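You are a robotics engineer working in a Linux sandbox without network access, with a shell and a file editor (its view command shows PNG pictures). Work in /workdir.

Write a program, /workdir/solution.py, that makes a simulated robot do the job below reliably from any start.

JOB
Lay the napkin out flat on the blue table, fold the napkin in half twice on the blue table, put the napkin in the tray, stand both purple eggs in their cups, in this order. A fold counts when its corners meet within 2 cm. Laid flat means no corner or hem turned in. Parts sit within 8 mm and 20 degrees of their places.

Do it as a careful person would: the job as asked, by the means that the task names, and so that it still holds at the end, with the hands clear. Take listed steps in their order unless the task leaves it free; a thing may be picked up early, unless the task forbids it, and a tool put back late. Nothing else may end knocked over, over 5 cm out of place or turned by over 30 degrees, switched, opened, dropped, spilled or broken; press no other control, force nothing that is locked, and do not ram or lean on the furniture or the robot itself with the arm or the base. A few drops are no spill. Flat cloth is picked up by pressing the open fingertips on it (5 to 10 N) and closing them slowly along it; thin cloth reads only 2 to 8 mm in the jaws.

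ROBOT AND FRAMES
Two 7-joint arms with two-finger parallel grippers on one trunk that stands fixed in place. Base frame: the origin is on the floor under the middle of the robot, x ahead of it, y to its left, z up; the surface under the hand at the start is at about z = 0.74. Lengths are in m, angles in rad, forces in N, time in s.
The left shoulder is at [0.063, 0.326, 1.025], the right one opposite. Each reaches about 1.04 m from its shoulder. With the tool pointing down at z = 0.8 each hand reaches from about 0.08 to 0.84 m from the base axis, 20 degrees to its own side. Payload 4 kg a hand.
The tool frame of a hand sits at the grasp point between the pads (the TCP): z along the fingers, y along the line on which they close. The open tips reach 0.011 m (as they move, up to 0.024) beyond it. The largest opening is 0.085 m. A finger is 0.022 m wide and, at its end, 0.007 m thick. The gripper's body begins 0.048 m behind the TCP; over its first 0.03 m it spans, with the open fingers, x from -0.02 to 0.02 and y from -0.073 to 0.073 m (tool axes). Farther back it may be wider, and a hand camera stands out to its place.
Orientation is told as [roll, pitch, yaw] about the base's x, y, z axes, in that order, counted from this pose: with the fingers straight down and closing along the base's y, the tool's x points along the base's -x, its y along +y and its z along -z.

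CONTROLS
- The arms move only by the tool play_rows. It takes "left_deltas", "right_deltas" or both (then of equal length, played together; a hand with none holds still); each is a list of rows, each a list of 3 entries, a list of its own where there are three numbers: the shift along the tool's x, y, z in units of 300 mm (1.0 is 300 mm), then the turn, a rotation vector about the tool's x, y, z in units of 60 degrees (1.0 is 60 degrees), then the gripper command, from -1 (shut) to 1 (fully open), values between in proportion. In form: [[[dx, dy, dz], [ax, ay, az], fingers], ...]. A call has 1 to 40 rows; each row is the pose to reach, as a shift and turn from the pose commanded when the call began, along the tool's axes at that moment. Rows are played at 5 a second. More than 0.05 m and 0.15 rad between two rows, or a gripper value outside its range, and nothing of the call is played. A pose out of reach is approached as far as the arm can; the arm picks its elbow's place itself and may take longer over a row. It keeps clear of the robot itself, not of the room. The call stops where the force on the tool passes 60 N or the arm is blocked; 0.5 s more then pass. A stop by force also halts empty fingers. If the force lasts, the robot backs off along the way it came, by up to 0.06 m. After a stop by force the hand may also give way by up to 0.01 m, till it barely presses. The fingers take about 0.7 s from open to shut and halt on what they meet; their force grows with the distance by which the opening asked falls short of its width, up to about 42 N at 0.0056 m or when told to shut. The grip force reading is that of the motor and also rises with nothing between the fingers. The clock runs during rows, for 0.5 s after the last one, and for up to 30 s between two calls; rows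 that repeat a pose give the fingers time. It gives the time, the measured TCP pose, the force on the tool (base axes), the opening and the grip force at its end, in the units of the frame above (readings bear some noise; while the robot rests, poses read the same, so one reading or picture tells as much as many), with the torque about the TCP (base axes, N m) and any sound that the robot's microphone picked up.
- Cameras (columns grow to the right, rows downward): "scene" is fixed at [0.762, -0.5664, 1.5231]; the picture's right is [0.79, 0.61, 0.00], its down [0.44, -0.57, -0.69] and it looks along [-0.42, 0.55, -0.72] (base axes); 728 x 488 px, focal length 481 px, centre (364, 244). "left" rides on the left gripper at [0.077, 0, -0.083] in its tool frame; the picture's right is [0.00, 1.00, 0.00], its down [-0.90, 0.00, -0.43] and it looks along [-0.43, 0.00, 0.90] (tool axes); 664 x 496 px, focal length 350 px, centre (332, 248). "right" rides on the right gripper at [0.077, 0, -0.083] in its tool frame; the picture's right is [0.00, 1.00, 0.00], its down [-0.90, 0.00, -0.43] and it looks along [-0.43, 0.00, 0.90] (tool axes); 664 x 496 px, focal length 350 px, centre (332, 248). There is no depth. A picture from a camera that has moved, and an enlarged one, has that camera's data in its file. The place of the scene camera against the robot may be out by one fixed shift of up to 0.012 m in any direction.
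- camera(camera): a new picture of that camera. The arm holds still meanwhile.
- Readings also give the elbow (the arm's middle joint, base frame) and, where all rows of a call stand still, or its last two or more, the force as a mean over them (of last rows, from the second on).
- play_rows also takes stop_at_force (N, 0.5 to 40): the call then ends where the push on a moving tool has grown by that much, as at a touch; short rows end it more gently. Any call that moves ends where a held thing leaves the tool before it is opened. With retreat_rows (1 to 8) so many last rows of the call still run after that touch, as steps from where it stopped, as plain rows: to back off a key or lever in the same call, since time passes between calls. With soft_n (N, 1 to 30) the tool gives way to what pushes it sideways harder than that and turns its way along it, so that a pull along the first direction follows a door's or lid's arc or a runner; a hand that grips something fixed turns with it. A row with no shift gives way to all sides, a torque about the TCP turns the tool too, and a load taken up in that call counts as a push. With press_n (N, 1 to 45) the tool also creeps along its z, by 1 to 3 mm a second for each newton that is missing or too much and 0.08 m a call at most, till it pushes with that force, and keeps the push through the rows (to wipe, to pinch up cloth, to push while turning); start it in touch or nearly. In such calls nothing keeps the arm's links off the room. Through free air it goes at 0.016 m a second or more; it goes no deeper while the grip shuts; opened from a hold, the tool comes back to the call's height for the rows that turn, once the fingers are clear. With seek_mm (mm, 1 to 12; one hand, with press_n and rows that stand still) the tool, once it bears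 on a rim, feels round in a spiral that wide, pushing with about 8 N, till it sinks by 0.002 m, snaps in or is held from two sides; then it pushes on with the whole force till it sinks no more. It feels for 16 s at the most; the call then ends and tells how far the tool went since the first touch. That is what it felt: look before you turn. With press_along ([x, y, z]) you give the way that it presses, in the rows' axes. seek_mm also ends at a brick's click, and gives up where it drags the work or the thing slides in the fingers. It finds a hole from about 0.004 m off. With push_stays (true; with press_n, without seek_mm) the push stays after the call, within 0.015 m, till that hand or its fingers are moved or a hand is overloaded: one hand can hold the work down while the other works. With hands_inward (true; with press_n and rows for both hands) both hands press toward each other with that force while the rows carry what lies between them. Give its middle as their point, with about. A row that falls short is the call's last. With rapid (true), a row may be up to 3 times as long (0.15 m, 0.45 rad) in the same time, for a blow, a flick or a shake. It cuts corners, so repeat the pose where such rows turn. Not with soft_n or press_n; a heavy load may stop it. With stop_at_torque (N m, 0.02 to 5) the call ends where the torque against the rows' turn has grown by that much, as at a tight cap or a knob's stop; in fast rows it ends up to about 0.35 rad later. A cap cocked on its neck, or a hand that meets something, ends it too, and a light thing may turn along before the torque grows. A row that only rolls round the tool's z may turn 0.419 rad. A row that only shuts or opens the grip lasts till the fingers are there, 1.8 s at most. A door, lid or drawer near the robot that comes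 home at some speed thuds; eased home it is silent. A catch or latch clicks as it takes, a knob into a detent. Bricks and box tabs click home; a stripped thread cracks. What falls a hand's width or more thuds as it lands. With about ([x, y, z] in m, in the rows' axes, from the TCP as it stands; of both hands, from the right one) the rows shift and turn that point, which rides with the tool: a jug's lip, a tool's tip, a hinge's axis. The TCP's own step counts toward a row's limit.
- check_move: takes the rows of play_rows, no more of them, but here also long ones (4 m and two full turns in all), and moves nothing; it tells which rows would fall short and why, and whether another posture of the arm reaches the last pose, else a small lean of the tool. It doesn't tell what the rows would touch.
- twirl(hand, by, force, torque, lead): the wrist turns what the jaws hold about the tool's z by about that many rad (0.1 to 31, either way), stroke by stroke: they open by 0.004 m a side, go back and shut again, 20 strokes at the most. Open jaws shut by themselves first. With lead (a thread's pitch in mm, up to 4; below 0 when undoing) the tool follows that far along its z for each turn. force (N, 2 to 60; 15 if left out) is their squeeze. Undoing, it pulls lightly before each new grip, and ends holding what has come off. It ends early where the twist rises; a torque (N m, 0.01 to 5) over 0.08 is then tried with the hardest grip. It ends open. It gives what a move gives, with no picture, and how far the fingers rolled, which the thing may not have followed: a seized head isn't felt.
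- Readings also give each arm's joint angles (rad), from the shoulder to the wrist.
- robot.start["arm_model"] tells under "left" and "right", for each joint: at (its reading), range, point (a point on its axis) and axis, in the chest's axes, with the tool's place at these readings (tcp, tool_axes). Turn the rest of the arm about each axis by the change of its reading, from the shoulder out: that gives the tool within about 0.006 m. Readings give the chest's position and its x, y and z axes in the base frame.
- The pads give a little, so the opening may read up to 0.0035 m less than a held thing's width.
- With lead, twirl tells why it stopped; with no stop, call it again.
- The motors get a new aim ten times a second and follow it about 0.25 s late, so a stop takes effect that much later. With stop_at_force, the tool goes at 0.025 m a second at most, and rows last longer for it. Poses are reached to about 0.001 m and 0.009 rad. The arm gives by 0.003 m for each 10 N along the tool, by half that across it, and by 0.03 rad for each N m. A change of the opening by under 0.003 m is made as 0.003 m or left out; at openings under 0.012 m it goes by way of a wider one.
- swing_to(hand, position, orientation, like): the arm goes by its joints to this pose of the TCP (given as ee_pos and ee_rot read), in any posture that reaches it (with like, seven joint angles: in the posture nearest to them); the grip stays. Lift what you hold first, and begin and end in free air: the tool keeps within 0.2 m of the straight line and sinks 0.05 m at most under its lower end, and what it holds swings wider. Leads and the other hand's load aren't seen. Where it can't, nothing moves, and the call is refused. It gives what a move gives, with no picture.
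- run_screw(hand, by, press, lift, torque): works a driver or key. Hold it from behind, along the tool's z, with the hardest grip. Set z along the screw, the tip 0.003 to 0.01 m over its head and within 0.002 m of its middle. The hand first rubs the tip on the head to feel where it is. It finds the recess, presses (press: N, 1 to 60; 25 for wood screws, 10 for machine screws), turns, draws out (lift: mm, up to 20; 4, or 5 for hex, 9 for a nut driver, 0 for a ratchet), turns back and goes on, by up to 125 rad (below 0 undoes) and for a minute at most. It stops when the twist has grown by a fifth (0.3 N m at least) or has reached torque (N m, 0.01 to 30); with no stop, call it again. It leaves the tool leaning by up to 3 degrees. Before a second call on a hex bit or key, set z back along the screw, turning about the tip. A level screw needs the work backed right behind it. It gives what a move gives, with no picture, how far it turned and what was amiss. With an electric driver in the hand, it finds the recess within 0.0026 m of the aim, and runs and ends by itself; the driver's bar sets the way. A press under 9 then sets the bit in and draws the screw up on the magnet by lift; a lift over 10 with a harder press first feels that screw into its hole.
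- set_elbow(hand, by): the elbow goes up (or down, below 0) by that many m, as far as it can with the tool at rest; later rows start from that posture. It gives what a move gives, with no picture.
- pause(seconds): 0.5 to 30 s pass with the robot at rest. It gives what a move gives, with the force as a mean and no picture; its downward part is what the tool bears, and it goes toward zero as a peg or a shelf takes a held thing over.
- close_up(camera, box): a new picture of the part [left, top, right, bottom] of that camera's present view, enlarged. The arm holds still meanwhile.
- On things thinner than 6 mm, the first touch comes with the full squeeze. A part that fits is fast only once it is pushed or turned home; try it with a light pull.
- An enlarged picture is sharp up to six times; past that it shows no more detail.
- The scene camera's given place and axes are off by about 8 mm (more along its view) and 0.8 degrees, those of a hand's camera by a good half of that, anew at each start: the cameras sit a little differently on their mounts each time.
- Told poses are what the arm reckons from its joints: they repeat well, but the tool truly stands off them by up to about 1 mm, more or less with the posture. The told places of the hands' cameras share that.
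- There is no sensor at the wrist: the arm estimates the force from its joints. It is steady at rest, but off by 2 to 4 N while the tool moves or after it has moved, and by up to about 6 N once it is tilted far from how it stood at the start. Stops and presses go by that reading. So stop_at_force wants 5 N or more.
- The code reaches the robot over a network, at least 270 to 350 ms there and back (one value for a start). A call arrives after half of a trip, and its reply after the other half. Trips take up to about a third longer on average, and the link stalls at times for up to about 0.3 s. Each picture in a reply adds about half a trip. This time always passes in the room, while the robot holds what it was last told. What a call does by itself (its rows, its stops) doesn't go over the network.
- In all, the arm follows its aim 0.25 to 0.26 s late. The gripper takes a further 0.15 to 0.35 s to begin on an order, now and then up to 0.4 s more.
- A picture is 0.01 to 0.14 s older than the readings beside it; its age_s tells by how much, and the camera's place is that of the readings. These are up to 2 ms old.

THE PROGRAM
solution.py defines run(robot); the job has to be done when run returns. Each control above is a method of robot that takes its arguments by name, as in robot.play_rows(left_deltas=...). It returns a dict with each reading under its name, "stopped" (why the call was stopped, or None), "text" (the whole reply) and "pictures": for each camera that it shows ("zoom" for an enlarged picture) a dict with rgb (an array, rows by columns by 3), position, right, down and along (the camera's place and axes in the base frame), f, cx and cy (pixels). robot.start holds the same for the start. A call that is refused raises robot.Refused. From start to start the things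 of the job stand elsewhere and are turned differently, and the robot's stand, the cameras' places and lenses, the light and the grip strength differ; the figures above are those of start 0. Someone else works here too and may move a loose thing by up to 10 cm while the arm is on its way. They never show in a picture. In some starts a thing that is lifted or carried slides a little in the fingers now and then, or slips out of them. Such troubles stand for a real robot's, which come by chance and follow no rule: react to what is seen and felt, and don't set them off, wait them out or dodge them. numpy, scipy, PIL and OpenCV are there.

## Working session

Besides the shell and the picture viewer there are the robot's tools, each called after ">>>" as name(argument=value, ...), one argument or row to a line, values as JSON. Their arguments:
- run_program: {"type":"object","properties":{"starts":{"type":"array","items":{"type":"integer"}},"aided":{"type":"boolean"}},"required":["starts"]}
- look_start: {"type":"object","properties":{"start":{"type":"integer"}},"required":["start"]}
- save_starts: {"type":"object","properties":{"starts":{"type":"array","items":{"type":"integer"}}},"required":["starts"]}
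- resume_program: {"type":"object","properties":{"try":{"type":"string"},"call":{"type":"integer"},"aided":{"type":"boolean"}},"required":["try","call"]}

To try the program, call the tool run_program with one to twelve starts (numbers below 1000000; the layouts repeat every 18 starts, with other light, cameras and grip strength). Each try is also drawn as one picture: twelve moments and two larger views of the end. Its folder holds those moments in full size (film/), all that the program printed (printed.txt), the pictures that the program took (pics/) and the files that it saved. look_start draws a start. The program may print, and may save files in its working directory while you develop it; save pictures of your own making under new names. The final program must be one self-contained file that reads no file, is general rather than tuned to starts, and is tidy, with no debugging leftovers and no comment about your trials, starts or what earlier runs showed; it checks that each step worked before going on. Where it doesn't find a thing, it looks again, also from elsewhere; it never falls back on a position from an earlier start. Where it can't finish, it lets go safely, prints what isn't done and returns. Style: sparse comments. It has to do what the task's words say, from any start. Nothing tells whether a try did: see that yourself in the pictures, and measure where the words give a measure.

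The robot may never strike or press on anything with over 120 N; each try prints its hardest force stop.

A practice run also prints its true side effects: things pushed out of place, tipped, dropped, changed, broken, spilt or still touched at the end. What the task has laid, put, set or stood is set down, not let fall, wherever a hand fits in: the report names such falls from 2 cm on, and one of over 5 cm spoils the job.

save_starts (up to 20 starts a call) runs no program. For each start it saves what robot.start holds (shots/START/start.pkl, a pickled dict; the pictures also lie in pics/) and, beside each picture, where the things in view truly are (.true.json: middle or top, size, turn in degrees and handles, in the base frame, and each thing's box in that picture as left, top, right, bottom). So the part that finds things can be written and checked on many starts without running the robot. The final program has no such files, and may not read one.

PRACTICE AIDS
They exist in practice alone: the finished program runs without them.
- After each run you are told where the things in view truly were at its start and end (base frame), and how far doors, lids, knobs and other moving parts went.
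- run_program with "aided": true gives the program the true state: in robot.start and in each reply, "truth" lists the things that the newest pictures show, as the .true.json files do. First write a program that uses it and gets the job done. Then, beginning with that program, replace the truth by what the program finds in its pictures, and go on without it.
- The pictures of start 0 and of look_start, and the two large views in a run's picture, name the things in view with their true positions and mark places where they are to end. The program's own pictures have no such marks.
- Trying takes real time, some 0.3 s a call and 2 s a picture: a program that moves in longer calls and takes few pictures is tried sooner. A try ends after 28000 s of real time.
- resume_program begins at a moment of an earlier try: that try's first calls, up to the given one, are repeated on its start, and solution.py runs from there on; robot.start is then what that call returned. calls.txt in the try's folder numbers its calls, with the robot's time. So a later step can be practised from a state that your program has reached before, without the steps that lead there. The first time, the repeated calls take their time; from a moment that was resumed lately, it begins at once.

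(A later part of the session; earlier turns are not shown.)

```bash
cd /workdir/dev; cat job2.py; cat fin.py; cat dbg.py; ls ../runs/086_start31 ../runs/086_start31/pics | head -80; nproc
```

```text
    # The tray

    def look_at_tray(self):
        """The napkin as it shows in the tray, if it does; finds the tray anew."""
        A = self.arms
        TAG[0] = "tray"  #D
        for aside in ((0, 0), (0.1, 0), (0, 0.1), (0, -0.1)):
            A.travel({"right": aimed("right", v3(self.tray + aside, RIM), 0.62, lean=(-0.25, 0)), "left": self.rest("left")})
            pic = A.shot("right")
            tray = find_tray(pic)
            if tray:
                self.tray, self.tray_way = tray
                cloth = find_cloth_in_tray(pic, *tray)
                placed(A, cloth, self.tray)  #D
                return cloth
        raise GiveUp("the tray was not found")

    def astray(self, cloth, near):
        """The step and the turn that set the napkin, its middle about there, square on the tray's middle; None if it does not show."""
        seen = cloth.middle_by(self.landmark, near + LAG, self.tray_way)
        return seen and (self.tray - seen[0] + LAG, -seen[1])

    def steer(self, pull, lead):
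        """Moves the held tip until the napkin's middle, about that far behind it, lies on the tray's."""
        A = self.arms
        A.travel({"left": aimed("left", v3(self.tray, RIM), 0.55, lean=(-0.15, 0.45))}, height=1.0)
        aside = 0
        for _ in range(4):
            TAG[0] = "steer"  #D
            pic, now = A.shot("left"), A.at["right"]
            cloth = find_cloth_in_tray(pic, self.tray, self.tray_way, now.tip[:2])
            seen = cloth and self.astray(cloth, now.tip[:2] + lead * unit(cloth.middle - now.tip[:2]))
            if not seen:
                break
            off = seen[0]
            held_off(A, off)  #D
            if not 0.002 < np.linalg.norm(off) < 0.04:
                break
            # The napkin swings as it follows, so its middle makes only a part of a sideways step.
            step = np.clip(aside + 2 * off @ perp(pull), -0.022, 0.022) - aside
            aside += step
            if not A.go(({"right": now.moved(v3(off @ pull * pull + step * perp(pull))).but(yaw=now.yaw + step / 0.16)}, 0.006, 3)):
                break

    def nudge(self, step, turn):
        """Slides and turns the napkin in the tray, under the open fingertips."""
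        A = self.arms
        p = reachable("right", pose(v3(self.tray - step, TRAY_FLOOR + 0.005), fit_yaw("right", self.tray, PI), 0.06))
        A.travel({"right": p.back(0.04)}, ({"right": p}, 0.02))
        now = A.at["right"]
        A.play([{"right": now.moved(v3(step) * t).but(yaw=now.yaw + turn * t)} for t in (0, 0, 0, 0, 0.2, 0.4, 0.6, 0.8, 1, 1, 1)], press_n=5)
        A.go(({"right": A.at["right"].back(0.06)}, 0.025))

    def draw_in(self, cloth):
        """Pinches the napkin's folded tip and draws it over the rim, toward the tray's far right corner."""
        A = self.arms
        f = cloth.facing(FAR)
        inward, pull = unit(f[2] - f[0]), unit(self.tray_way - perp(self.tray_way))
        point = f[0] + 0.012 * inward
        grips = [grip_at("right", point, heading(angle(inward) + skew), (-0.026, 0.026), heading(angle(-pull) + skew)) for skew in PI / 2 - np.arange(5) * 0.18]
        grip = min(grips, key=lambda g: max(awkward(g.pose) + 100 * abs(g.pose.rot[2, 1]), 0.4))
        lead = dist(grip.pose.tip[:2], f.mean(0))
        end = (lead - 0.011) * heading(-PI / 4 - 0.08)

        def at(xy, z, turn):
            place = self.tray + xy[0] * self.tray_way + xy[1] * perp(self.tray_way)
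            return {"right": reachable("right", pose(v3(place, z), grip.pose.yaw + grip.turn + turn, 0))}

        if self.pinch({"right": grip}, [(0, 0, 0), (0.007, 0.007, 0)], press=4):
            if self.carry(({"right": A.at["right"].moved(0.02 * UP)}, 0.012), (at((-0.03, 0.2), 0.765, -0.8), 0.012, 6),
                          (at((-0.04, 0.16), 0.79, -0.8), 0.015), (at((-0.045, 0.05), 0.79, -0.8), 0.015), (at((-0.04, -0.028), 0.775, -0.4), 0.015),
                          (at(end + (-0.028, 0.008), 0.76, 0.1), 0.015), (at(end, 0.751, 0), 0.01)):
                self.steer(pull, lead)
        self.let_go(["right"], 0.04)

    def settled(self):
        """The napkin if it shows in the tray, and whether it lies well there, after a nudge or two if need be."""
        for nudges in (2, 1, 0):
            cloth = self.look_at_tray()
            seen = cloth and self.astray(cloth, cloth.middle)
            if not seen or cloth.faults(self.tray_way, self.kind, 0.011):
                return cloth, False
            step, turn = seen
            held_off(self.arms, step)  #D
            if VAR.pop("nudge", 0):  #D
                self.nudge(step, np.clip(turn, -0.15, 0.15))  #D
                continue  #D
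            share = max(np.linalg.norm(step) / 0.008, abs(turn) / 0.35)
            if share < 0.8 or not nudges:
                return cloth, share < 1.1
            self.nudge(step, np.clip(turn, -0.15, 0.15))

    def into_tray(self, cloth):
        """Brings the folded napkin into the tray; folds it anew if it comes undone on the way."""
        for _ in range(4):
            self.landmark = cloth.landmark()
            self.look_at_tray()
            self.draw_in(cloth)
            inside, well = self.settled()
            if well:
                return
            if VAR.get("accept") and inside:  #D
                return log("REJECT")  #D
            cloth = inside or self.folded()
            if inside or not self.neat(cloth, 2):
                if self.arms.reply["time"] > PATIENCE:
                    break
                self.shake_out(cloth)
                cloth = self.fold_napkin()
        raise GiveUp("the napkin would not go neatly into the tray")

    # Eggs

    def egg_scene(self):
        """Rough places of both eggs, and points on the stand and on the tray's rim."""
        A = self.arms
        A.straighten("right")
        eggs = []
        for aside in ((0.08, -0.13), (0.2, -0.13), (-0.05, -0.13), (0.08, 0.2)):
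            aim = self.tray + aside
            A.travel({"right": aimed("right", v3(aim, TABLE), 0.68, lean=(-0.3, 0)), "left": self.rest("left")}, height=0.88)
            pic = A.shot("right")
            if aside == (0.08, -0.13):
                self.tray, self.tray_way = find_tray(pic) or (self.tray, self.tray_way)
                plan = Plan(pic, aim - 0.35, aim + 0.35, TABLE + 0.008, 0.003)
            eggs += [p for p, _ in find_eggs(pic) if all(dist(p, q) > 0.03 for q in eggs)]
            if len(eggs) >= 2:
                break
        r, g, b = plan.rgb.transpose(2, 0, 1)
        stand = plan.opened(g > 1.35 * np.maximum(r, b), 0.012)
        rim = self.over_tray(plan.grid, 0.002) & ~self.over_tray(plan.grid, -0.008)
        return eggs, [np.insert(plan.grid[stand], 2, TABLE + 0.015, 1), np.insert(plan.grid[rim], 2, RIM, 1)]

    def egg_view(self, near):
        pic = self.arms.shot("right")
        return [(pic["position"], outline) for p, outline in find_eggs(pic, near[2]) if dist(p, near) < 0.025][:1]

    def egg_views(self, near):
        """The egg's outlines from two sides and from above."""
        across = perp(unit((near - SHOULDER["right"])[:2]))
        views = []
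        for lean in (0.5, -0.5, 0):
            self.arms.travel({"right": aimed("right", near, 0.26, lean=lean * across - (0.1, 0))}, height=0.86)
            views += self.egg_view(near)
        return views

    def look_at_cups(self):
        A = self.arms
        for far, within in ((0.3, 0.04), (0.55, 0.15), (0.3, 0.04)):
            near = self.cups.mean(0)
            A.travel({"right": aimed("right", v3(near, CUP_TOP), far, lean=(-0.18, 0))}, height=0.88)
            pic = A.shot("right")
            eggs = [next((cup for cup in self.cups if dist(cup, p[:2]) < 0.009), p) for p, _ in find_eggs(pic)]
            cups = find_cups(pic, near, within, eggs)
            log("cups", cups)  #D
            if cups is not None:
                self.cups = cups
                if dist(cups.mean(0), near) < 0.02 and within < 0.1:
                    return
        raise GiveUp("the cups were not found")

    def move_egg(self, egg, views, cup, tops, others):
        """Takes the egg to the cup in the best way that the arm can do; tells whether there was one."""
        A = self.arms
        rims = [np.insert(c + 0.0235 * WAYS, 2, CUP_TOP, 1) for c in self.cups]
        domes = [np.insert(p[:2] + r * WAYS, 2, SEAT + z, 1) for p in others for r, z in ((0.021, 0.008), (0.016, 0.02), (0.011, 0.026), (0.005, 0.028))]
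        relief = Relief(np.vstack(tops + rims + domes))
        options = [(worth - sum(dist(grip.wrist, p.wrist) < 0.02 and abs(grip.yaw - p.yaw) < 0.3 for p in self.tried) - 2 * (z > 0.85), grip, end, z)
                   for worth, grip, end in ways_to_cup(egg, cup, relief) for z in (0.804, 0.855)]
        options.sort(key=lambda option: -option[0])
        for worth, grip, end, z in options[:40] + options[40::25]:
            across = [{"right": p.but(tip=v3(p.tip, z), width=EGG_SHUT)} for p in (grip, end)]
            path = [row["right"] for row in between(*across, 0.015)]
            if (all(ease(p, relief) > 0 for p in [grip.back(0.04), grip.back(0.08), *path, end.back(0.04), end.back(0.08)])
                    and (z > 0.85 or all(dist(p.tip[:2], q[:2]) > 0.052 for p in path for q in others))):
                approach = A.way_to({"right": grip.back(0.08)}, 0.88)
                log("  try", round(worth, 2), grip.tip, grip.yaw, grip.lean, end.tip, end.yaw, end.lean, z)  #D
                if A.can(*approach, {"right": grip}, *across, {"right": end}):
                    break
        else:
            return False
        self.tried.append(grip)
        A.go(*approach)
        last = self.egg_view(egg.middle)
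        seen = last and fit_egg(views + last, egg.middle)
        if not seen or dist(seen.middle, egg.middle) > 0.003 or seen.axis @ egg.axis < 0.95:
            return True
        if A.go(({"right": grip}, 0.02), stop_at_force=12):
            A.play([{"right": grip.but(width=w)} for w in (0.052, 0.045, EGG_SHUT, EGG_SHUT)])
            log("  grip", A.reply["time"], A.width("right"), A.reply["right_grasp_force"], A.reply["right_joint angles"])  #D
            if A.width("right") > EGG_SHUT + 0.002 and A.go((across[0], 0.012), (across[1], 0.02), (across[1], 1, 2)):
                A.go(({"right": end}, 0.01), stop_at_force=12)
                log("  set", A.reply["time"], A.width("right"), A.force("right"), A.reply["right_joint angles"])  #D
            elif A.width("right") > EGG_SHUT + 0.002:
                A.go((across[0], 0.02), ({"right": grip.but(width=EGG_SHUT)}, 0.012))
            A.play([{"right": A.at["right"].but(width=w)} for w in [0.046] * 8 + [0.052] * 4 + [EGG_OPEN] * 3])
        A.go(({"right": A.at["right"].back(0.08)}, 0.02))
        return True

    def stand_eggs(self):
        self.tried = []
        for _ in range(12):
            places, tops = self.egg_scene()
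            self.look_at_cups()
            cup_of = [next((k for k in (0, 1) if dist(p[:2], self.cups[k]) < 0.02), None) for p in places]
            log("EGGS", self.arms.reply["time"], np.array(places), cup_of, egg_truth(self.arms))  #D
            standing = 0
            for i in sorted(range(len(places)), key=lambda i: (cup_of[i] is None, dist(places[i][:2], self.tray))):
                views = self.egg_views(places[i])
                egg = fit_egg(views, places[i])
                if egg and cup_of[i] is not None and egg.axis[2] > 0.975 and egg.middle[2] < SEAT + 0.004:
                    standing += 1
                elif egg:
                    cup = self.cups[cup_of[i] if cup_of[i] is not None else int(0 in cup_of)]
                    if self.move_egg(egg, views, cup, tops, [p for p in places if p is not places[i]]):
                        break
            if standing == 2:
                return
        raise GiveUp("the eggs would not both stand in their cups")

    def withdraw(self):
        """Sets down and lets go of whatever the hands hold, and takes them clear."""
        A = self.arms
        busy = [h for h in HANDS if self.holding([h]) or A.at[h].tip[2] < 0.8]
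        if busy:
            self.let_go(busy)
        A.travel({h: reachable(h, p.but(tip=v3(p.tip, max(p.tip[2], 0.98)))) for h, p in A.at.items()})


def run(robot):
    job = Job(robot)
    todo = ["lay the napkin flat and fold it twice", "put the napkin in the tray", "stand both eggs in their cups"]
    try:
        job.survey()
        cloth = job.fold_napkin()
        del todo[0]
        job.into_tray(cloth)
        del todo[0]
        job.stand_eggs()
        del todo[0]
    except (GiveUp, robot.Refused) as trouble:
        print("Stopped:", trouble)
    finally:
        print("Not done: " + "; ".join(todo) if todo else "Done.")
        job.withdraw()


real_run = run
VAR, SID = {}, [0]
RES = "0"


def report(tag, A, cloth, k=None):
    T = nap(A.seen)
    c = np.array(T["own_corners"]) if T else np.zeros((4, 3))
    out = []
    for q in (cloth.points() if cloth else []):
        j = int(np.argmin(np.linalg.norm(c[:, :2] - q.p, axis=1)))
        if (q.match > 0.55 or dist(c[j, :2], q.p) < 0.008) and (k is None or dist(k.p, q.p) < 0.03):
            d = np.round((q.p - c[j, :2]) * 1000).astype(int)
            out.append(f"c{j}k{q.kind}:{q.match:.2f}({d[0]},{d[1]})")
    if tag == "close":
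        return log("  close", *out)
    log(tag, A.reply["time"], T and T["lies_open"], "top", T and T["top_z"], [round(dist(c[i], c[i - 1]) * 1000) for i in range(4)], "z", np.round((c[:, 2] - TABLE) * 1000).astype(int),
        cloth and f"area {cloth.area / SIDE ** 2:.3f} {'' if cloth.whole else 'CUT'}", *out)


def run(robot):
    import traceback, pickle
    try:
        main(robot)
    except Exception:
        log("CRASH", traceback.format_exc())
    pickle.dump(DUMP, open("dump.pkl", "wb"))


def gaps(tag, A):
    T = nap(A.seen)
    if T:
        c = np.array(T["own_corners"])
        d = sorted(round(dist(p, q) * 1000) for p, q in itertools.combinations(c, 2))
        log(tag, A.reply["time"], "open", T["lies_open"], "gap", d[:2] if T["lies_open"] > 0.38 else d[-1])


REF = []


def corners(tag, A, shoot=False, cam="left"):
    if shoot:
        TAG[0] = tag
        A.shot(cam)
    T = nap(A.seen)
    if T:
        c = np.array(T["own_corners"])
        q = np.stack([(c[:, :2] - REF[0]) @ REF[1], (c[:, :2] - REF[0]) @ REF[2], c[:, 2] - TABLE], 1)
        log("  @" + tag, str(np.round(q * 1000).astype(int).tolist()).replace(" ", ""), round(1000 * max(dist(p, q) for p in c for q in c)),
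            round(1000 * max(dist(p[:2], q[:2]) for p in c for q in c)), [A.width(h) for h in HANDS if A.width(h) < 0.02])


def egg_truth(A):
    return [(t["centre"], t["yaw"], t["tilt"]) for t in A.seen.get("truth", []) if t["name"] == "purple egg"]


def hung(tag, A, along, origin=None, cam="left"):
    TAG[0] = tag
    A.shot(cam)
    T = nap(A.seen)
    if T:
        c = np.array(T["own_corners"])
        o = np.mean([A.at[h].tip[:2] for h in HANDS], 0) if origin is None else origin
        q = np.stack([(c[:, :2] - o) @ along, (c[:, :2] - o) @ perp(along), c[:, 2] - TABLE], 1)
        log("  @" + tag, str(np.round(q * 1000).astype(int).tolist()).replace(" ", ""), [A.width(h) for h in HANDS if A.width(h) < 0.02])


def placed(A, cloth, tray):
    T, tr = nap(A.seen), next((t for t in A.seen.get("truth", []) if "tray" in t["name"]), None)
    if cloth and T and tr:
        c = np.array((tr.get("centre") or tr.get("top") or tr["top_centre"])[:2])
        C = np.array(T["own_corners"])
        log("TRAY", A.reply["time"], "gap", round(1000 * max(dist(p, q) for p in C for q in C)), "open", T["lies_open"], "true off", np.rint((np.array(T["centre"][:2]) - c) * 1000), "seen", np.rint((cloth.middle - tray) * 1000))


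def resumed(robot):
    J = Job(robot); A = J.arms
    t = min(CAL, key=lambda t: abs(t - robot.start["time"]))
    log("resumed", robot.start["time"], t)
    l, r, J.cups, J.tray, J.tray_way = map(np.array, CAL[t])
    A.mount, J.edge = {"left": l, "right": r}, J.tray[0] - 0.205
    J.site = np.array([max(J.edge + 0.05, 0.31) + SIDE / 2, J.tray[1] + 0.38])
    return J, A


def stag(tag, A, inward, cam="right"):
    """corners relative to the lowest-index bottom layer, in layer order by the first look"""
    TAG[0] = tag
    A.shot(cam)
    T = nap(A.seen)
    if T:
        c = np.array(T["own_corners"])
        o = c[np.argmin(c[:, 2])] if not VAR.get("o") else c[VAR["o"][0]]
        VAR.setdefault("o", [int(np.argmin(c[:, 2]))])
        q = np.stack([(c - o)[:, :2] @ inward, (c - o)[:, :2] @ perp(inward), c[:, 2] - o[2]], 1)
        log("  @" + tag, str(np.round(q * 1000).astype(int).tolist()).replace(" ", ""), round(1000 * max(dist(p, q) for p in c for q in c)), [A.width(h) for h in HANDS if A.width(h) < 0.02])




P = {}


def held_off(A, off):
    T, tr = nap(A.seen), next((t for t in A.seen.get("truth", []) if "tray" in t["name"]), None)
    if T and tr:
        c = np.array((tr.get("centre") or tr.get("top") or tr["top_centre"])[:2])
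        C = np.array(T["own_corners"])
        log("  @held", "gap", round(1000 * max(dist(p, q) for p in C for q in C)), "true", np.rint((np.array(T["centre"][:2]) - c) * 1000), "seen", np.rint(-off * 1000), "yaw", T.get("yaw"))
    else:
        log("  @held seen", np.rint(-off * 1000))


MARK = {}


def mark(A, origin, along, pairs):
    T = nap(A.seen)
    MARK.clear()
    if T:
        c = np.array(T["own_corners"])
        a = (c[:, :2] - origin) @ along
        moving, fixed = [i for i in range(4) if a[i] < -0.17], [i for i in range(4) if a[i] >= -0.17]
        if pairs:
            moving.sort(key=lambda i: -c[i, 1]); fixed.sort(key=lambda i: -c[i, 1])
        else:
            moving.sort(key=lambda i: -c[i, 2]); fixed.sort(key=lambda i: c[i, 2]); fixed = fixed[:1] * 2 + fixed[1:]
        MARK.update(c=c, along=along, moving=moving, fixed=fixed)


def pair(tag, A, shoot=False, cam="left"):
    if shoot:
        TAG[0] = tag
        A.shot(cam)
    T = nap(A.seen)
    if T and MARK:
        c, al = np.array(T["own_corners"]), MARK["along"]
        M = np.array([v3(al), v3(perp(al)), UP])
        f = lambda v: str(np.rint(M @ v * 1000).astype(int).tolist()).replace(" ", "")
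        log("  @" + tag, *[f(c[i] - c[j]) for i, j in zip(MARK["moving"], MARK["fixed"])], "B", *[f(c[j] - MARK["c"][j]) for j in MARK["fixed"][-2:]], [A.width(h) for h in HANDS if A.width(h) < 0.02])


def whole(tag, J, f):
    A = J.arms
    TAG[0] = tag
    for cam in HANDS[:1 + (tag in ("lifted", "high"))][::-1]:
        A.shot(cam, WHOLE)
        DUMP[-1].update(f=f, kind=J.kind, at={h: tuple(p) for h, p in A.at.items()})
    pair(tag, A)
../runs/086_start31:
calls.txt
dump.pkl
film
film.png
log.txt
pics
printed.txt
solution.py

../runs/086_start31/pics:
000_left.json
000_left.png
000_right.json
000_right.png
000_scene.json
000_scene.png
006_zoom.json
006_zoom.png
009_zoom.json
009_zoom.png
010_zoom.json
010_zoom.png
024_zoom.json
024_zoom.png
026_zoom.json
026_zoom.png
027_zoom.json
027_zoom.png
042_zoom.json
042_zoom.png
044_zoom.json
044_zoom.png
046_zoom.json
046_zoom.png
059_zoom.json
059_zoom.png
071_zoom.json
071_zoom.png
082_zoom.json
082_zoom.png
090_zoom.json
090_zoom.png
092_zoom.json
092_zoom.png
098_zoom.json
098_zoom.png
105_zoom.json
105_zoom.png
108_zoom.json
108_zoom.png
110_zoom.json
110_zoom.png
134_zoom.json
134_zoom.png
144_zoom.json
144_zoom.png
146_zoom.json
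146_zoom.png
147_zoom.json
147_zoom.png
157_zoom.json
157_zoom.png
161_zoom.json
161_zoom.png
162_zoom.json
162_zoom.png
173_zoom.json
173_zoom.png
175_zoom.json
175_zoom.png
176_zoom.json
176_zoom.png
188_zoom.json
188_zoom.png
191_zoom.json
191_zoom.png
192_zoom.json
192_zoom.png
204_zoom.json
2
```

```bash
cd /workdir; for s in 18 19 20 21 25 27 28 30 31 36 37 39; do echo == $s; grep -hE "pinned|ironed|^  t |@look|^FOLD" runs/086_start$s/log.txt | sed 's/np.float64//g' | cut -c1-150 | awk '/  t /{p=1} p{print} /^FOLD/{p=0}'; done
```

```text
== 18
  t 1.01
  pinned [2.0, 2.0, -3.0] [0.2, -2.9, 10.5] 0.0
  ironed [-2.0, 90.0, -5.0] [-0.4, -17.5, 3.8] [-0.2, 11.0, 15.1] [0.0, 12.0, -3.0]
  pinned [1.0, 2.0, -3.0] [-0.4, -1.7, 10.6] 0.0
  ironed [-0.0, 95.0, -5.0] [-1.6, -3.4, 6.4] [0.5, 0.8, 15.3] [1.0, 5.0, -3.0]
  pinned [0.0, 1.0, -2.0] [-0.5, -2.0, 12.1] 0.0
  ironed [-1.0, 98.0, -4.0] [-1.6, -1.9, 4.2] [0.1, 5.2, 15.9] [1.0, 7.0, -2.0]
  @look [-8,-2,4] [-8,-1,12] B [25,1,0] [27,1,0] []
FOLD 219.9 open 0.26 gap 14
== 19
  t 1.06
  pinned [1.0, 1.0, -3.0] [-2.5, -1.8, 12.3] 0.0
  ironed [1.0, 95.0, -5.0] [0.6, -3.2, 1.7] [-1.3, 2.0, 15.9] [1.0, 5.0, -3.0]
  pinned [1.0, 1.0, -3.0] [-0.9, -2.7, 10.8] 0.0
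  ironed [-0.0, 97.0, -5.0] [0.5, -4.8, 2.2] [-0.8, -0.6, 15.5] [1.0, 3.0, -4.0]
  pinned [0.0, 1.0, -3.0] [-0.2, -3.0, 12.0] 0.0
  ironed [-1.0, 98.0, -5.0] [-0.7, -3.9, 1.0] [-0.2, -1.5, 16.5] [0.0, 2.0, -3.0]
  @look [15,-1,3] [13,-2,8] B [-1,-2,-1] [1,-2,-4] []
FOLD 214.1 open 0.26 gap 21
  t 1.01
  pinned [0.0, 1.0, -3.0] [-1.1, -3.8, 10.8] 0.0
  ironed [1.0, 84.0, -5.0] [0.9, -21.6, 5.7] [1.2, 12.0, 14.2] [-2.0, 13.0, -3.0]
  pinned [1.0, 2.0, -3.0] [-0.4, -2.2, 10.6] 0.0
  ironed [1.0, 84.0, -5.0] [2.0, -23.3, 4.2] [-0.5, 15.3, 14.4] [-1.0, 13.0, -3.0]
  pinned [1.0, 1.0, -6.0] [-0.4, -3.8, 9.7] 0.0
  ironed [-1.0, 96.0, -4.0] [1.4, -4.5, 5.7] [-1.1, -5.8, 16.6] [1.0, 1.0, -6.0]
  @look [1,1,4] [-10,-6,24] B [135,-38,0] [136,-36,2] []
FOLD 598.1 open 0.25 gap 27
== 20
  t 0.98
  pinned [0.0, 2.0, -3.0] [-1.5, -3.5, 14.5] 0.0
  ironed [-1.0, 104.0, -5.0] [0.3, -0.1, 3.2] [0.3, -2.6, 15.7] [1.0, 3.0, -3.0]
  pinned [1.0, 1.0, -4.0] [1.2, -2.7, 11.4] 0.0
  ironed [1.0, 104.0, -6.0] [-0.5, 0.2, -0.7] [1.1, -2.3, 16.4] [1.0, 2.0, -3.0]
  pinned [-0.0, 1.0, -3.0] [0.2, -3.1, 15.0] 0.0
  ironed [0.0, 104.0, -6.0] [1.2, 0.7, 3.0] [0.0, -1.8, 16.5] [0.0, 2.0, -3.0]
  @look [-4,-4,5] [-92,-119,2] B [-6,-2,0] [-6,-1,0] []
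FOLD 252.7 open 0.26 gap 150
  t 0.83
  pinned [1.0, 2.0, -3.0] [0.8, -1.7, 10.9] 0.0
  ironed [2.0, 117.0, -5.0] [0.1, 1.5, 0.3] [-0.1, -1.8, 16.7] [1.0, 3.0, -3.0]
  pinned [1.0, 1.0, -3.0] [-0.6, -2.2, 10.6] 0.0
  ironed [0.0, 117.0, -5.0] [1.3, -0.6, 3.6] [0.0, -1.4, 16.1] [2.0, 3.0, -3.0]
  pinned [1.0, 1.0, -3.0] [-0.3, -2.6, 12.3] 0.0
  ironed [1.0, 117.0, -5.0] [-0.7, 0.5, 0.0] [-0.5, -1.4, 17.5] [1.0, 2.0, -3.0]
  @look [29,2,0] [25,-1,11] B [2,-3,0] [7,4,-5] []
FOLD 551.0 open 0.27 gap 29
== 21
  t 1.03
  pinned [2.0, 2.0, -5.0] [-1.2, -1.5, 8.4] 0.0
  ironed [1.0, 95.0, -4.0] [1.2, -1.8, 2.8] [-3.0, -1.5, 15.8] [3.0, 4.0, -5.0]
  pinned [1.0, 1.0, -5.0] [-0.5, -1.6, 8.6] 0.0
  ironed [-1.0, 95.0, -5.0] [0.7, -7.5, 2.8] [-1.5, 2.7, 15.2] [2.0, 5.0, -5.0]
  pinned [1.0, 2.0, -4.0] [-1.0, -2.3, 8.4] 0.0
  ironed [0.0, 102.0, -5.0] [0.1, -0.1, 3.3] [-1.3, -0.5, 16.4] [2.0, 5.0, -4.0]
  @look [24,-7,-1] [18,-6,2] B [4,1,-2] [3,2,-3] []
FOLD 218.2 open 0.26 gap 25
  t 1.02
  pinned [1.0, 1.0, -5.0] [-1.7, -2.0, 9.2] 0.0
  ironed [-2.0, 102.0, -6.0] [-0.9, 1.0, 1.5] [-2.3, -0.8, 15.2] [2.0, 2.0, -5.0]
  pinned [2.0, 3.0, -4.0] [-1.5, -1.5, 8.4] 0.0
  ironed [-0.0, 97.0, -5.0] [-1.3, -0.9, 1.3] [-2.8, -2.0, 16.4] [2.0, 4.0, -5.0]
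  pinned [2.0, 3.0, -4.0] [-2.2, -2.0, 10.5] 0.0
  ironed [1.0, 97.0, -5.0] [-1.1, 0.5, 1.9] [-3.4, -2.2, 16.1] [2.0, 4.0, -4.0]
  @look [1,6,9] [-6,9,8] B [7,-2,0] [7,-1,-2] []
FOLD 479.1 open 0.27 gap 14
== 25
  t 1.03
  pinned [1.0, 1.0, -3.0] [-2.6, -0.9, 11.2] 0.0
  ironed [0.0, 95.0, -5.0] [0.2, -3.6, 4.5] [-2.2, 0.1, 15.8] [1.0, 3.0, -3.0]
  pinned [1.0, 2.0, -4.0] [-2.5, -2.8, 10.7] 0.0
  ironed [0.0, 93.0, -5.0] [0.4, -9.9, 6.4] [-1.5, 4.4, 14.7] [1.0, 8.0, -4.0]
  pinned [1.0, 2.0, -3.0] [-2.9, -2.7, 11.0] 0.0
  ironed [-0.0, 104.0, -6.0] [1.2, 0.3, 0.1] [-3.4, -3.5, 16.0] [1.0, 3.0, -3.0]
  @look [1,2,4] [-96,-123,15] B [6,5,0] [8,7,-1] []
FOLD 286.5 open 0.26 gap 159
  t 1.01
  pinned [1.0, 2.0, -4.0] [-1.2, -1.0, 11.1] 0.0
  ironed [-2.0, 97.0, -7.0] [-0.9, -0.3, 0.1] [-1.7, -0.8, 16.4] [2.0, 3.0, -4.0]
  pinned [2.0, 2.0, -4.0] [-3.8, -3.4, 10.8] 0.0
  ironed [-1.0, 98.0, -6.0] [0.3, 0.4, -0.3] [-4.7, -3.0, 16.8] [2.0, 2.0, -4.0]
  pinned [1.0, 1.0, -3.0] [-1.5, -2.7, 10.7] 0.0
  ironed [-1.0, 97.0, -6.0] [0.5, -0.4, -1.8] [-1.6, -2.6, 16.5] [1.0, 2.0, -3.0]
  @look [-5,11,9] [-2,10,0] B [-1,-3,0] [1,-3,-2] []
FOLD 554.7 open 0.28 gap 18
== 27
  t 0.99
  pinned [2.0, 2.0, -4.0] [-1.0, -2.2, 8.1] 0.0
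  ironed [-2.0, 98.0, -4.0] [-0.9, -4.1, 5.7] [-1.1, -1.3, 16.1] [2.0, 5.0, -4.0]
  pinned [1.0, 3.0, -4.0] [-1.4, -2.5, 10.1] 0.0
  ironed [-1.0, 98.0, -4.0] [-1.6, -3.0, 5.7] [-0.8, -2.1, 14.8] [2.0, 4.0, -4.0]
  pinned [1.0, 3.0, -2.0] [-0.7, -3.2, 10.7] 0.0
  ironed [0.0, 97.0, -4.0] [-1.4, -3.0, 4.1] [-0.8, 1.4, 16.0] [2.0, 7.0, -3.0]
  @look [-2,-1,1] [-6,2,9] B [21,1,0] [23,3,-6] []
FOLD 223.9 open 0.26 gap 11
== 28
  t 1.0
  pinned [1.0, 3.0, -4.0] [-3.2, -1.1, 8.3] 0.0
  ironed [-0.0, 99.0, -5.0] [0.5, -1.3, 2.6] [-3.7, -1.1, 15.8] [1.0, 4.0, -4.0]
  pinned [2.0, 3.0, -4.0] [-2.1, -1.9, 9.4] 0.0
  ironed [0.0, 90.0, -4.0] [2.1, -14.2, 3.7] [-1.9, 8.3, 14.2] [2.0, 10.0, -4.0]
  pinned [1.0, 3.0, -3.0] [-1.7, -1.7, 10.7] 0.0
  ironed [0.0, 96.0, -4.0] [-0.6, -16.3, 4.8] [-2.3, 12.4, 14.0] [1.0, 12.0, -3.0]
  @look [0,-4,1] [-9,-22,3] B [18,13,0] [18,13,0] []
FOLD 221.6 open 0.25 gap 24
  t 1.02
  pinned [1.0, 3.0, -4.0] [-2.5, -1.4, 9.7] 0.0
  ironed [-2.0, 99.0, -5.0] [0.7, -0.4, 3.5] [-3.2, -0.8, 16.0] [1.0, 3.0, -4.0]
  pinned [2.0, 3.0, -4.0] [-2.0, -0.6, 8.8] 0.0
  ironed [-1.0, 98.0, -4.0] [0.6, -2.8, 1.6] [-1.4, 1.5, 15.5] [2.0, 4.0, -4.0]
  pinned [1.0, 3.0, -3.0] [-2.0, -3.4, 8.7] 0.0
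  ironed [-1.0, 98.0, -5.0] [0.9, -1.2, 1.9] [-0.5, 0.1, 16.0] [2.0, 7.0, -3.0]
  @look [-4,1,10] [-6,2,9] B [6,4,0] [6,4,-1] []
FOLD 587.5 open 0.26 gap 11
== 30
  t 1.01
  pinned [2.0, 1.0, -3.0] [-1.0, -1.8, 11.0] 0.0
  ironed [-2.0, 101.0, -6.0] [1.4, 0.3, 1.4] [-0.8, -1.3, 15.5] [2.0, 2.0, -3.0]
  pinned [1.0, 2.0, -3.0] [-0.8, -2.5, 10.5] 0.0
  ironed [-1.0, 97.0, -6.0] [0.6, -0.4, 0.7] [-1.0, -1.6, 16.2] [1.0, 2.0, -3.0]
  pinned [0.0, 1.0, -2.0] [-0.5, -1.0, 10.9] 0.0
  ironed [-1.0, 98.0, -6.0] [0.5, -0.3, 0.9] [-1.0, -1.0, 15.3] [0.0, 1.0, -2.0]
  @look [1,2,8] [-7,7,14] B [6,-1,-2] [11,-3,-3] []
FOLD 308.5 open 0.26 gap 20
== 31
  t 1.03
  pinned [2.0, 2.0, -3.0] [-1.3, -1.1, 8.8] 0.0
  ironed [-3.0, 97.0, -5.0] [0.9, -6.6, 3.2] [-0.4, 6.1, 16.9] [2.0, 9.0, -4.0]
  pinned [1.0, 1.0, -5.0] [-1.3, -2.2, 9.3] 0.0
  ironed [-1.0, 101.0, -5.0] [-0.2, -1.6, 3.3] [-1.6, -2.1, 15.3] [1.0, 1.0, -5.0]
  pinned [1.0, 1.0, -6.0] [0.8, -2.6, 8.4] 0.0
  ironed [-1.0, 97.0, -7.0] [-0.5, -3.7, 5.7] [0.1, -4.5, 16.7] [1.0, 1.0, -6.0]
  @look [3,3,0] [-32,12,3] B [142,-22,0] [145,-19,0] []
FOLD 284.2 open 0.23 gap 36
== 36
  t 0.86
  pinned [2.0, 2.0, -6.0] [-0.2, -1.3, 10.0] 0.0
  ironed [-1.0, 119.0, -5.0] [-1.5, -0.9, 3.5] [-0.4, -2.1, 15.1] [2.0, 2.0, -6.0]
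  pinned [0.0, 1.0, -6.0] [-1.0, -3.4, 10.6] 0.0
  ironed [0.0, 117.0, -4.0] [-1.4, -0.7, 5.1] [-1.8, -5.3, 16.2] [0.0, 1.0, -6.0]
  pinned [-0.0, 0.0, -6.0] [-2.1, -5.7, 11.9] 0.0
  ironed [-0.0, 116.0, -7.0] [-1.5, -1.7, 4.2] [-2.5, -7.1, 15.7] [-0.0, 0.0, -6.0]
  @look [-101,-20,3] [-95,-19,3] B [138,-3,0] [143,-7,0] []
FOLD 279.3 open 0.21 gap 103
  t 0.98
  pinned [2.0, 2.0, -3.0] [-1.1, -2.0, 10.8] 0.0
  ironed [-2.0, 107.0, -4.0] [-0.7, -1.4, 3.7] [-0.8, -1.9, 16.0] [2.0, 2.0, -4.0]
  pinned [1.0, 2.0, -4.0] [-0.6, -1.4, 9.8] 0.0
  ironed [1.0, 105.0, -5.0] [-1.5, 0.7, 3.3] [-0.9, -0.9, 15.4] [2.0, 3.0, -4.0]
  pinned [1.0, 2.0, -3.0] [-0.7, -2.6, 10.9] 0.0
  ironed [-0.0, 104.0, -5.0] [-2.3, -0.3, 4.3] [-1.7, -2.5, 15.5] [1.0, 3.0, -3.0]
  @look [13,-5,3] [9,-8,11] B [3,3,0] [8,3,-4] []
FOLD 538.1 open 0.26 gap 16
== 37
  t 1.01
  pinned [-1.0, 1.0, -3.0] [-0.1, -1.5, 14.6] 0.0
  ironed [-3.0, 100.0, -4.0] [0.1, -1.2, 4.7] [0.5, 0.9, 15.0] [-0.0, 2.0, -2.0]
  pinned [1.0, 2.0, -3.0] [-0.4, -1.0, 11.2] 0.0
  ironed [-0.0, 97.0, -4.0] [-0.6, -3.2, 5.3] [-0.8, 7.0, 16.6] [1.0, 8.0, -3.0]
  pinned [0.0, 1.0, -2.0] [1.8, 0.5, 11.5] 0.0
  ironed [-1.0, 99.0, -4.0] [1.0, -0.4, 2.5] [1.7, 0.3, 16.8] [0.0, 2.0, -2.0]
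  @look [-8,3,6] [-8,3,10] B [23,-5,-1] [24,-5,-3] []
FOLD 217.5 open 0.26 gap 13
  t 1.03
  pinned [-3.0, 4.0, -3.0] [3.8, -0.9, 14.1] 0.0
  ironed [-1.0, 102.0, -5.0] [-0.6, -0.4, 2.5] [2.9, 0.6, 16.7] [-2.0, 5.0, -3.0]
  pinned [1.0, 1.0, -3.0] [2.0, -1.1, 10.5] 0.0
  ironed [1.0, 96.0, -4.0] [-0.6, -2.7, 6.4] [1.6, -1.0, 15.9] [1.0, 2.0, -3.0]
  pinned [1.0, 1.0, -3.0] [3.2, -1.8, 11.4] 0.0
  ironed [-0.0, 99.0, -4.0] [-1.0, -2.5, 3.6] [2.6, -0.4, 16.5] [1.0, 3.0, -3.0]
  @look [1,7,8] [-14,7,13] B [17,1,-1] [21,1,-6] []
FOLD 586.3 open 0.27 gap 20
== 39
  t 0.98
  pinned [1.0, 2.0, -4.0] [-1.4, -1.3, 9.3] 0.0
  ironed [-2.0, 102.0, -4.0] [2.9, -9.9, 2.4] [0.1, 4.5, 14.1] [1.0, 7.0, -4.0]
  pinned [2.0, 2.0, -4.0] [-1.5, -1.5, 9.6] 0.0
  ironed [0.0, 109.0, -5.0] [0.9, -1.6, 2.2] [-1.3, -1.8, 15.5] [2.0, 3.0, -4.0]
  pinned [2.0, 2.0, -3.0] [-1.2, -0.8, 10.0] 0.0
  ironed [-1.0, 105.0, -5.0] [0.4, -0.2, 3.9] [-1.7, -1.7, 15.9] [2.0, 3.0, -3.0]
  @look [-2,-3,5] [-5,1,10] B [4,4,0] [5,4,0] []
FOLD 246.5 open 0.26 gap 12
  t 1.01
  pinned [1.0, 2.0, -4.0] [-2.5, -0.3, 9.3] 0.0
  ironed [-4.0, 101.0, -5.0] [1.7, -2.0, 3.4] [-2.7, -2.2, 16.3] [1.0, 2.0, -4.0]
  pinned [2.0, 3.0, -4.0] [-2.4, 1.0, 9.6] 0.0
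  ironed [0.0, 97.0, -4.0] [1.5, -3.4, 3.1] [-2.3, 1.3, 15.2] [2.0, 4.0, -4.0]
  pinned [1.0, 2.0, -3.0] [-2.6, -1.0, 9.6] 0.0
  ironed [1.0, 98.0, -4.0] [-0.5, -1.0, 1.6] [-2.5, -1.6, 15.0] [2.0, 3.0, -3.0]
  @look [0,-6,13] [-1,-4,12] B [14,2,-1] [17,3,-1] []
FOLD 503.2 open 0.26 gap 14
```

```bash
cd /workdir; for d in runs/085_*; do echo == $d; grep -hE "pinned|ironed|^  t |@look|^FOLD" $d/log.txt | sed 's/np.float64//g' | cut -c1-150 | awk '/  t /{p=1} p{print} /^FOLD/{p=0}'; done | head -130; nproc
```

```text
== runs/085_start20
== runs/085_start25
== runs/085_start26
== runs/085_start27
== runs/085_start28
== runs/085_start29
== runs/085_start30
== runs/085_start33
== runs/085_start34
== runs/085_start36
== runs/085_start37
== runs/085_start39
2
```

```bash
cd /workdir/dev; cat t47.py; sed -n 120,263p vis.py; grep -n "DUMP" core.py ids.py times.py cal30.py | head
```

```text
from dv import *
import re
for r in sorted(glob.glob('../runs/085*')+glob.glob('../runs/083*')):
    ds=list(pics(r)); k=[i for i,d in enumerate(ds) if d['tag']=='mid']
    if not k: continue
    d=ds[k[0]]; p=ds[k[0]-1]
    c=np.array(p['nap']['centre'][:2])
    pl=Plan(rgb(p),c-0.3,c+0.3,0.741); cl=find_cloth(pl,pl.seen&(pl.grid[...,0]>c[0]-0.11)&(abs(pl.grid[...,1]-c[1])<0.21))
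    f=cl.facing(FAR); along, across = unit(f[2] - f[3]), unit(f[0] + f[1] - f[2] - f[3]); corner=f[1]
    plan = Plan(rgb(d), corner - 0.3, corner + 0.08, TABLE + 0.003)
    runs = np.arange(-0.04, 0.24, 0.0005)
    lines = corner - np.multiply.outer(np.arange(0.05, 0.135, 0.02), across)[:, None] - np.multiply.outer(runs, along)
    on = (plan.at(plan.warm, lines) > np.percentile(plan.warm[plan.seen], 10) + 0.17) & (plan.at(plan.seen.astype('f4'), lines)>0.99)
    e=[(runs[l.argmax()], runs[::-1][l[::-1].argmax()]) for l in on]
    log_=open(r+'/log.txt').read(); i=log_.index('crease')
    print(d['name'], np.rint(1000*np.array(e)[:,0]).astype(int), np.rint(1000*np.diff(e)[:,0]).astype(int), log_[i:i+12].strip(), re.search(r'@look (\S+ \S+)',log_[i:]).group(1))
    return middle, axes[0], s[1] / math.sqrt(len(pts))


def begun_at(frame, way):
    """The anticlockwise corners, beginning at the side that faces that way."""
    return np.roll(frame, -min(range(4), key=lambda i: perp(unit(frame[i - 3] - frame[i])) @ way), 0)


def square_of(mm, a, b):
    return np.mgrid[-mm:mm + 1, -mm:mm + 1].reshape(2, -1).T @ np.array([a, b]) / 1000


KINDS = ((0, 0), (0, 1), (1, 0), (1, 1))
Corner = namedtuple("Corner", "p a b kind match")


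class Cloth:
    """The napkin's outline in a plan, anticlockwise, a point to the millimetre."""

    def __init__(self, plan, mask, known):
        self.plan, self.mask = plan, mask
        self.area = mask.sum() * plan.res ** 2
        self.middle = plan.grid[mask].mean(0)
        line = max(cv2.findContours(mask.astype(np.uint8), cv2.RETR_EXTERNAL, cv2.CHAIN_APPROX_NONE)[0], key=len)
        line = ndimage.gaussian_filter1d(plan.xy(line[:, 0, ::-1]), 1.0, axis=0, mode="wrap")
        line = np.vstack([line, line[:1]])
        run = np.r_[0, np.cumsum(np.linalg.norm(np.diff(line, axis=0), axis=1))]
        line = np.stack([np.interp(np.arange(0, run[-1], 0.001), run, k) for k in line.T], -1)
        self.line = line if cross(line, np.roll(line, -1, 0)).sum() > 0 else line[::-1]
        self.true = plan.at(cv2.erode(known.astype(np.uint8), plan.disc(0.008), borderValue=0), self.line) > 0.99
        self.whole = self.true.mean() > 0.995

    def index(self, p):
        return int(np.linalg.norm(self.line - p, axis=1).argmin())

    def gap(self, p):
        return dist(self.line[self.index(p)], p)

    def edge(self, p):
        """The place on the outline nearest to p, and the way inward from it."""
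        part = self.line.take(self.index(p) + np.arange(-13, 14), axis=0, mode="wrap")
        return part.mean(0), perp(unit(part[-8:].mean(0) - part[:8].mean(0)))

    def weave(self, places, a, b, n, kinds=KINDS):
        """Where among the places n by n checks start best: how well, there, and which of the first two stripes are yellow."""
        g = (np.arange(3 * n) + 0.5) / 3
        v = self.plan.at(self.plan.warm, places[:, None, None] + CHECK * (g[:, None, None] * a + g[:, None] * b)).reshape(len(places), -1)
        v -= v.mean(1, keepdims=True)
        models = [np.array([0, 0.33, 1])[((g.astype(int) + i) % 2)[:, None] + (g.astype(int) + j) % 2].ravel() for i, j in kinds]
        match = v @ np.array([unit(m - m.mean()) for m in models]).T / (np.linalg.norm(v, axis=1, keepdims=True) + 1e-9)
        i, k = np.unravel_index(match.argmax(), match.shape)
        return float(match[i, k]), places[i], kinds[k]

    def kind(self):
        """Whether the outermost stripes of the flat napkin are yellow, at its right and at its far hem."""
        f = self.facing(FAR)
        a, b = unit(f[1] - f[0]), unit(f[3] - f[0])
        return self.weave(f.mean(0) + square_of(5, a, b), a, b, 6)[2]

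    def landmark(self):
        """Four by four checks round the folded napkin's middle: how far from their start the middle is, and their kind."""
        f = self.facing(FAR)
        a, b = unit(f[1] - f[0]), unit(f[3] - f[0])
        _, p, kind = self.weave(self.middle - 2 * CHECK * (a + b) + square_of(8, a, b), a, b, 4)
        return np.array([a, b]) @ (self.middle - p), kind

    def middle_by(self, landmark, near, way):
        """The napkin's middle and its turn from that way, by its landmark near the given place; None if it is not there."""
        (off, kind), found = landmark, []
        for turn in np.arange(-9, 10) * 0.05:
            a = perp(heading(angle(way) + turn))
            lead = off[0] * a + off[1] * perp(a)
            match, p, _ = self.weave(near - lead + square_of(13, a, perp(a)), a, perp(a), 4, [kind])
            found.append((match, turn, p + lead))
        match, turn, middle = max(found)
        log("  landmark", round(match, 2), round(turn, 2), np.rint(1000 * (middle - near)))  #D
        return (middle, turn) if match > 0.7 else None

    def top_corner(self, centre, a, b, kind, least):
        """Follows the top layer's checks from the napkin's centre out to its corner of that kind; None if they break off."""
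        p, kinds = centre + (2 * CHECK - 0.002) * (a + b), [kind, (1 - kind[0], 1 - kind[1])]
        self.chain = []  #D
        for k in range(8):
            match, p, _ = self.weave(p + CHECK * (a + b) + square_of(3 if k else 14, a, b), a, b, 2, [kinds[k % 2]])
            self.chain.append(match)  #D
            if match < least:
                return None
        return p + 2 * CHECK * (a + b)

    def points(self):
        """The outline's pointed places, the likeliest true corners first."""
        c, n = self.line, len(self.line)
        a, b = np.roll(c, -14, 0) - c, np.roll(c, 14, 0) - c
        turn = np.arctan2(cross(a, b), (a * b).sum(1)) % (2 * PI)
        found = []
        for i in np.flatnonzero((turn == ndimage.minimum_filter1d(turn, 21, mode="wrap")) & (turn < 2.3)):
            sides = [(i + s * np.arange(3, 26)) % n for s in (1, -1)]
            (m, a, bend_a), (k, b, bend_b) = (fit_line(c[s]) for s in sides)
            a, b = a * np.sign(a @ (m - c[i])), b * np.sign(b @ (k - c[i]))
            if cross(a, b) > 0.5 and self.true[sides].all():
                p = m + a * cross(k - m, b) / cross(a, b)
                (small, _, kind), (large, _, same) = (max((self.weave(p[None], a * s, b * s, k) for s in (0.92, 1, 1.1)), key=lambda w: w[0]) for k in (2, 3))
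                kind, same = sum(kind), sum(same)
                faults = 0.6 * max(abs(a @ b) - 0.2, 0) + 200 * max(bend_a, bend_b, 0.0006) - 0.12 + 60 * max(dist(p, c[i]) - 0.003, 0)
                found.append(Corner(p, a, b, kind, 0.7 * small + 0.3 * large * (kind == same) - faults))
        return sorted(found, key=lambda k: -k.match)

    def frame(self):
        """The four corners of the outline's straight sides, anticlockwise."""
        box = cv2.boxPoints(cv2.minAreaRect(self.line.astype(np.float32))).astype(float)
        box = box if cross(box[1] - box[0], box[2] - box[1]) > 0 else box[::-1]
        sides = []
        for p, q in zip(box, np.roll(box, -1, 0)):
            along, depth = (self.line - p) @ unit(q - p), (self.line - p) @ perp(unit(q - p))
            part = self.line[(along > 0.03) & (along < dist(p, q) - 0.03) & (depth < 0.05)]
            part = part if len(part) > 20 else np.linspace(p, q)
            for _ in range(3):
                middle, way, _ = fit_line(part)
                part = part[(part - middle) @ perp(way) * np.sign(way @ (q - p)) < 0.005]
            sides.append((middle, way))
        return np.array([m + a * cross(k - m, b) / cross(a, b) for (m, a), (k, b) in zip(sides, sides[-1:] + sides)])

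    def flat(self, share, side, blunt, dent):
        """Whether it shows that share of a square, with no shorter side, no blunter corner and no deeper dent."""
        if self.area < share * SIDE ** 2:
            return False
        frame = self.frame()
        sides = np.roll(frame, -1, 0) - frame
        within = np.min([(self.line - p) @ perp(unit(s)) for p, s in zip(frame, sides)], 0)
        log("  square", float(self.area / SIDE ** 2), float(np.linalg.norm(sides, axis=1).min()), [round(1000 * self.gap(p)) for p in frame], float(within.max()))  #D
        return np.linalg.norm(sides, axis=1).min() > side and max(map(self.gap, frame)) < blunt and within.max() < dent

    def facing(self, way):
        return begun_at(self.frame(), way)

    def folds(self, crease):
        """How often it is folded in half, roughly, with the first crease facing that way; 0 if not so."""
        if not 0.2 < self.area / SIDE ** 2 < 0.56:
            return 0
        f = self.facing(crease)
        sides = np.linalg.norm(np.roll(f, -1, 0) - f, axis=1)
        count = 1 if sides[0] > 0.26 else 2
        return count * int(abs(sides * (count / 2, 1, count / 2, 1) - SIDE / 2).max() < 0.03 and perp(unit(f[0] - f[1])) @ crease > 0.9)

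core.py:37:DUMP, TAG = [], [""]  #D
core.py:241:        DUMP.append(dict(hand=hand, time=self.reply["time"], mount=self.mount[hand], truth=self.seen.get("truth"), open=pic["open"], tag=TAG[0]))  #D
```

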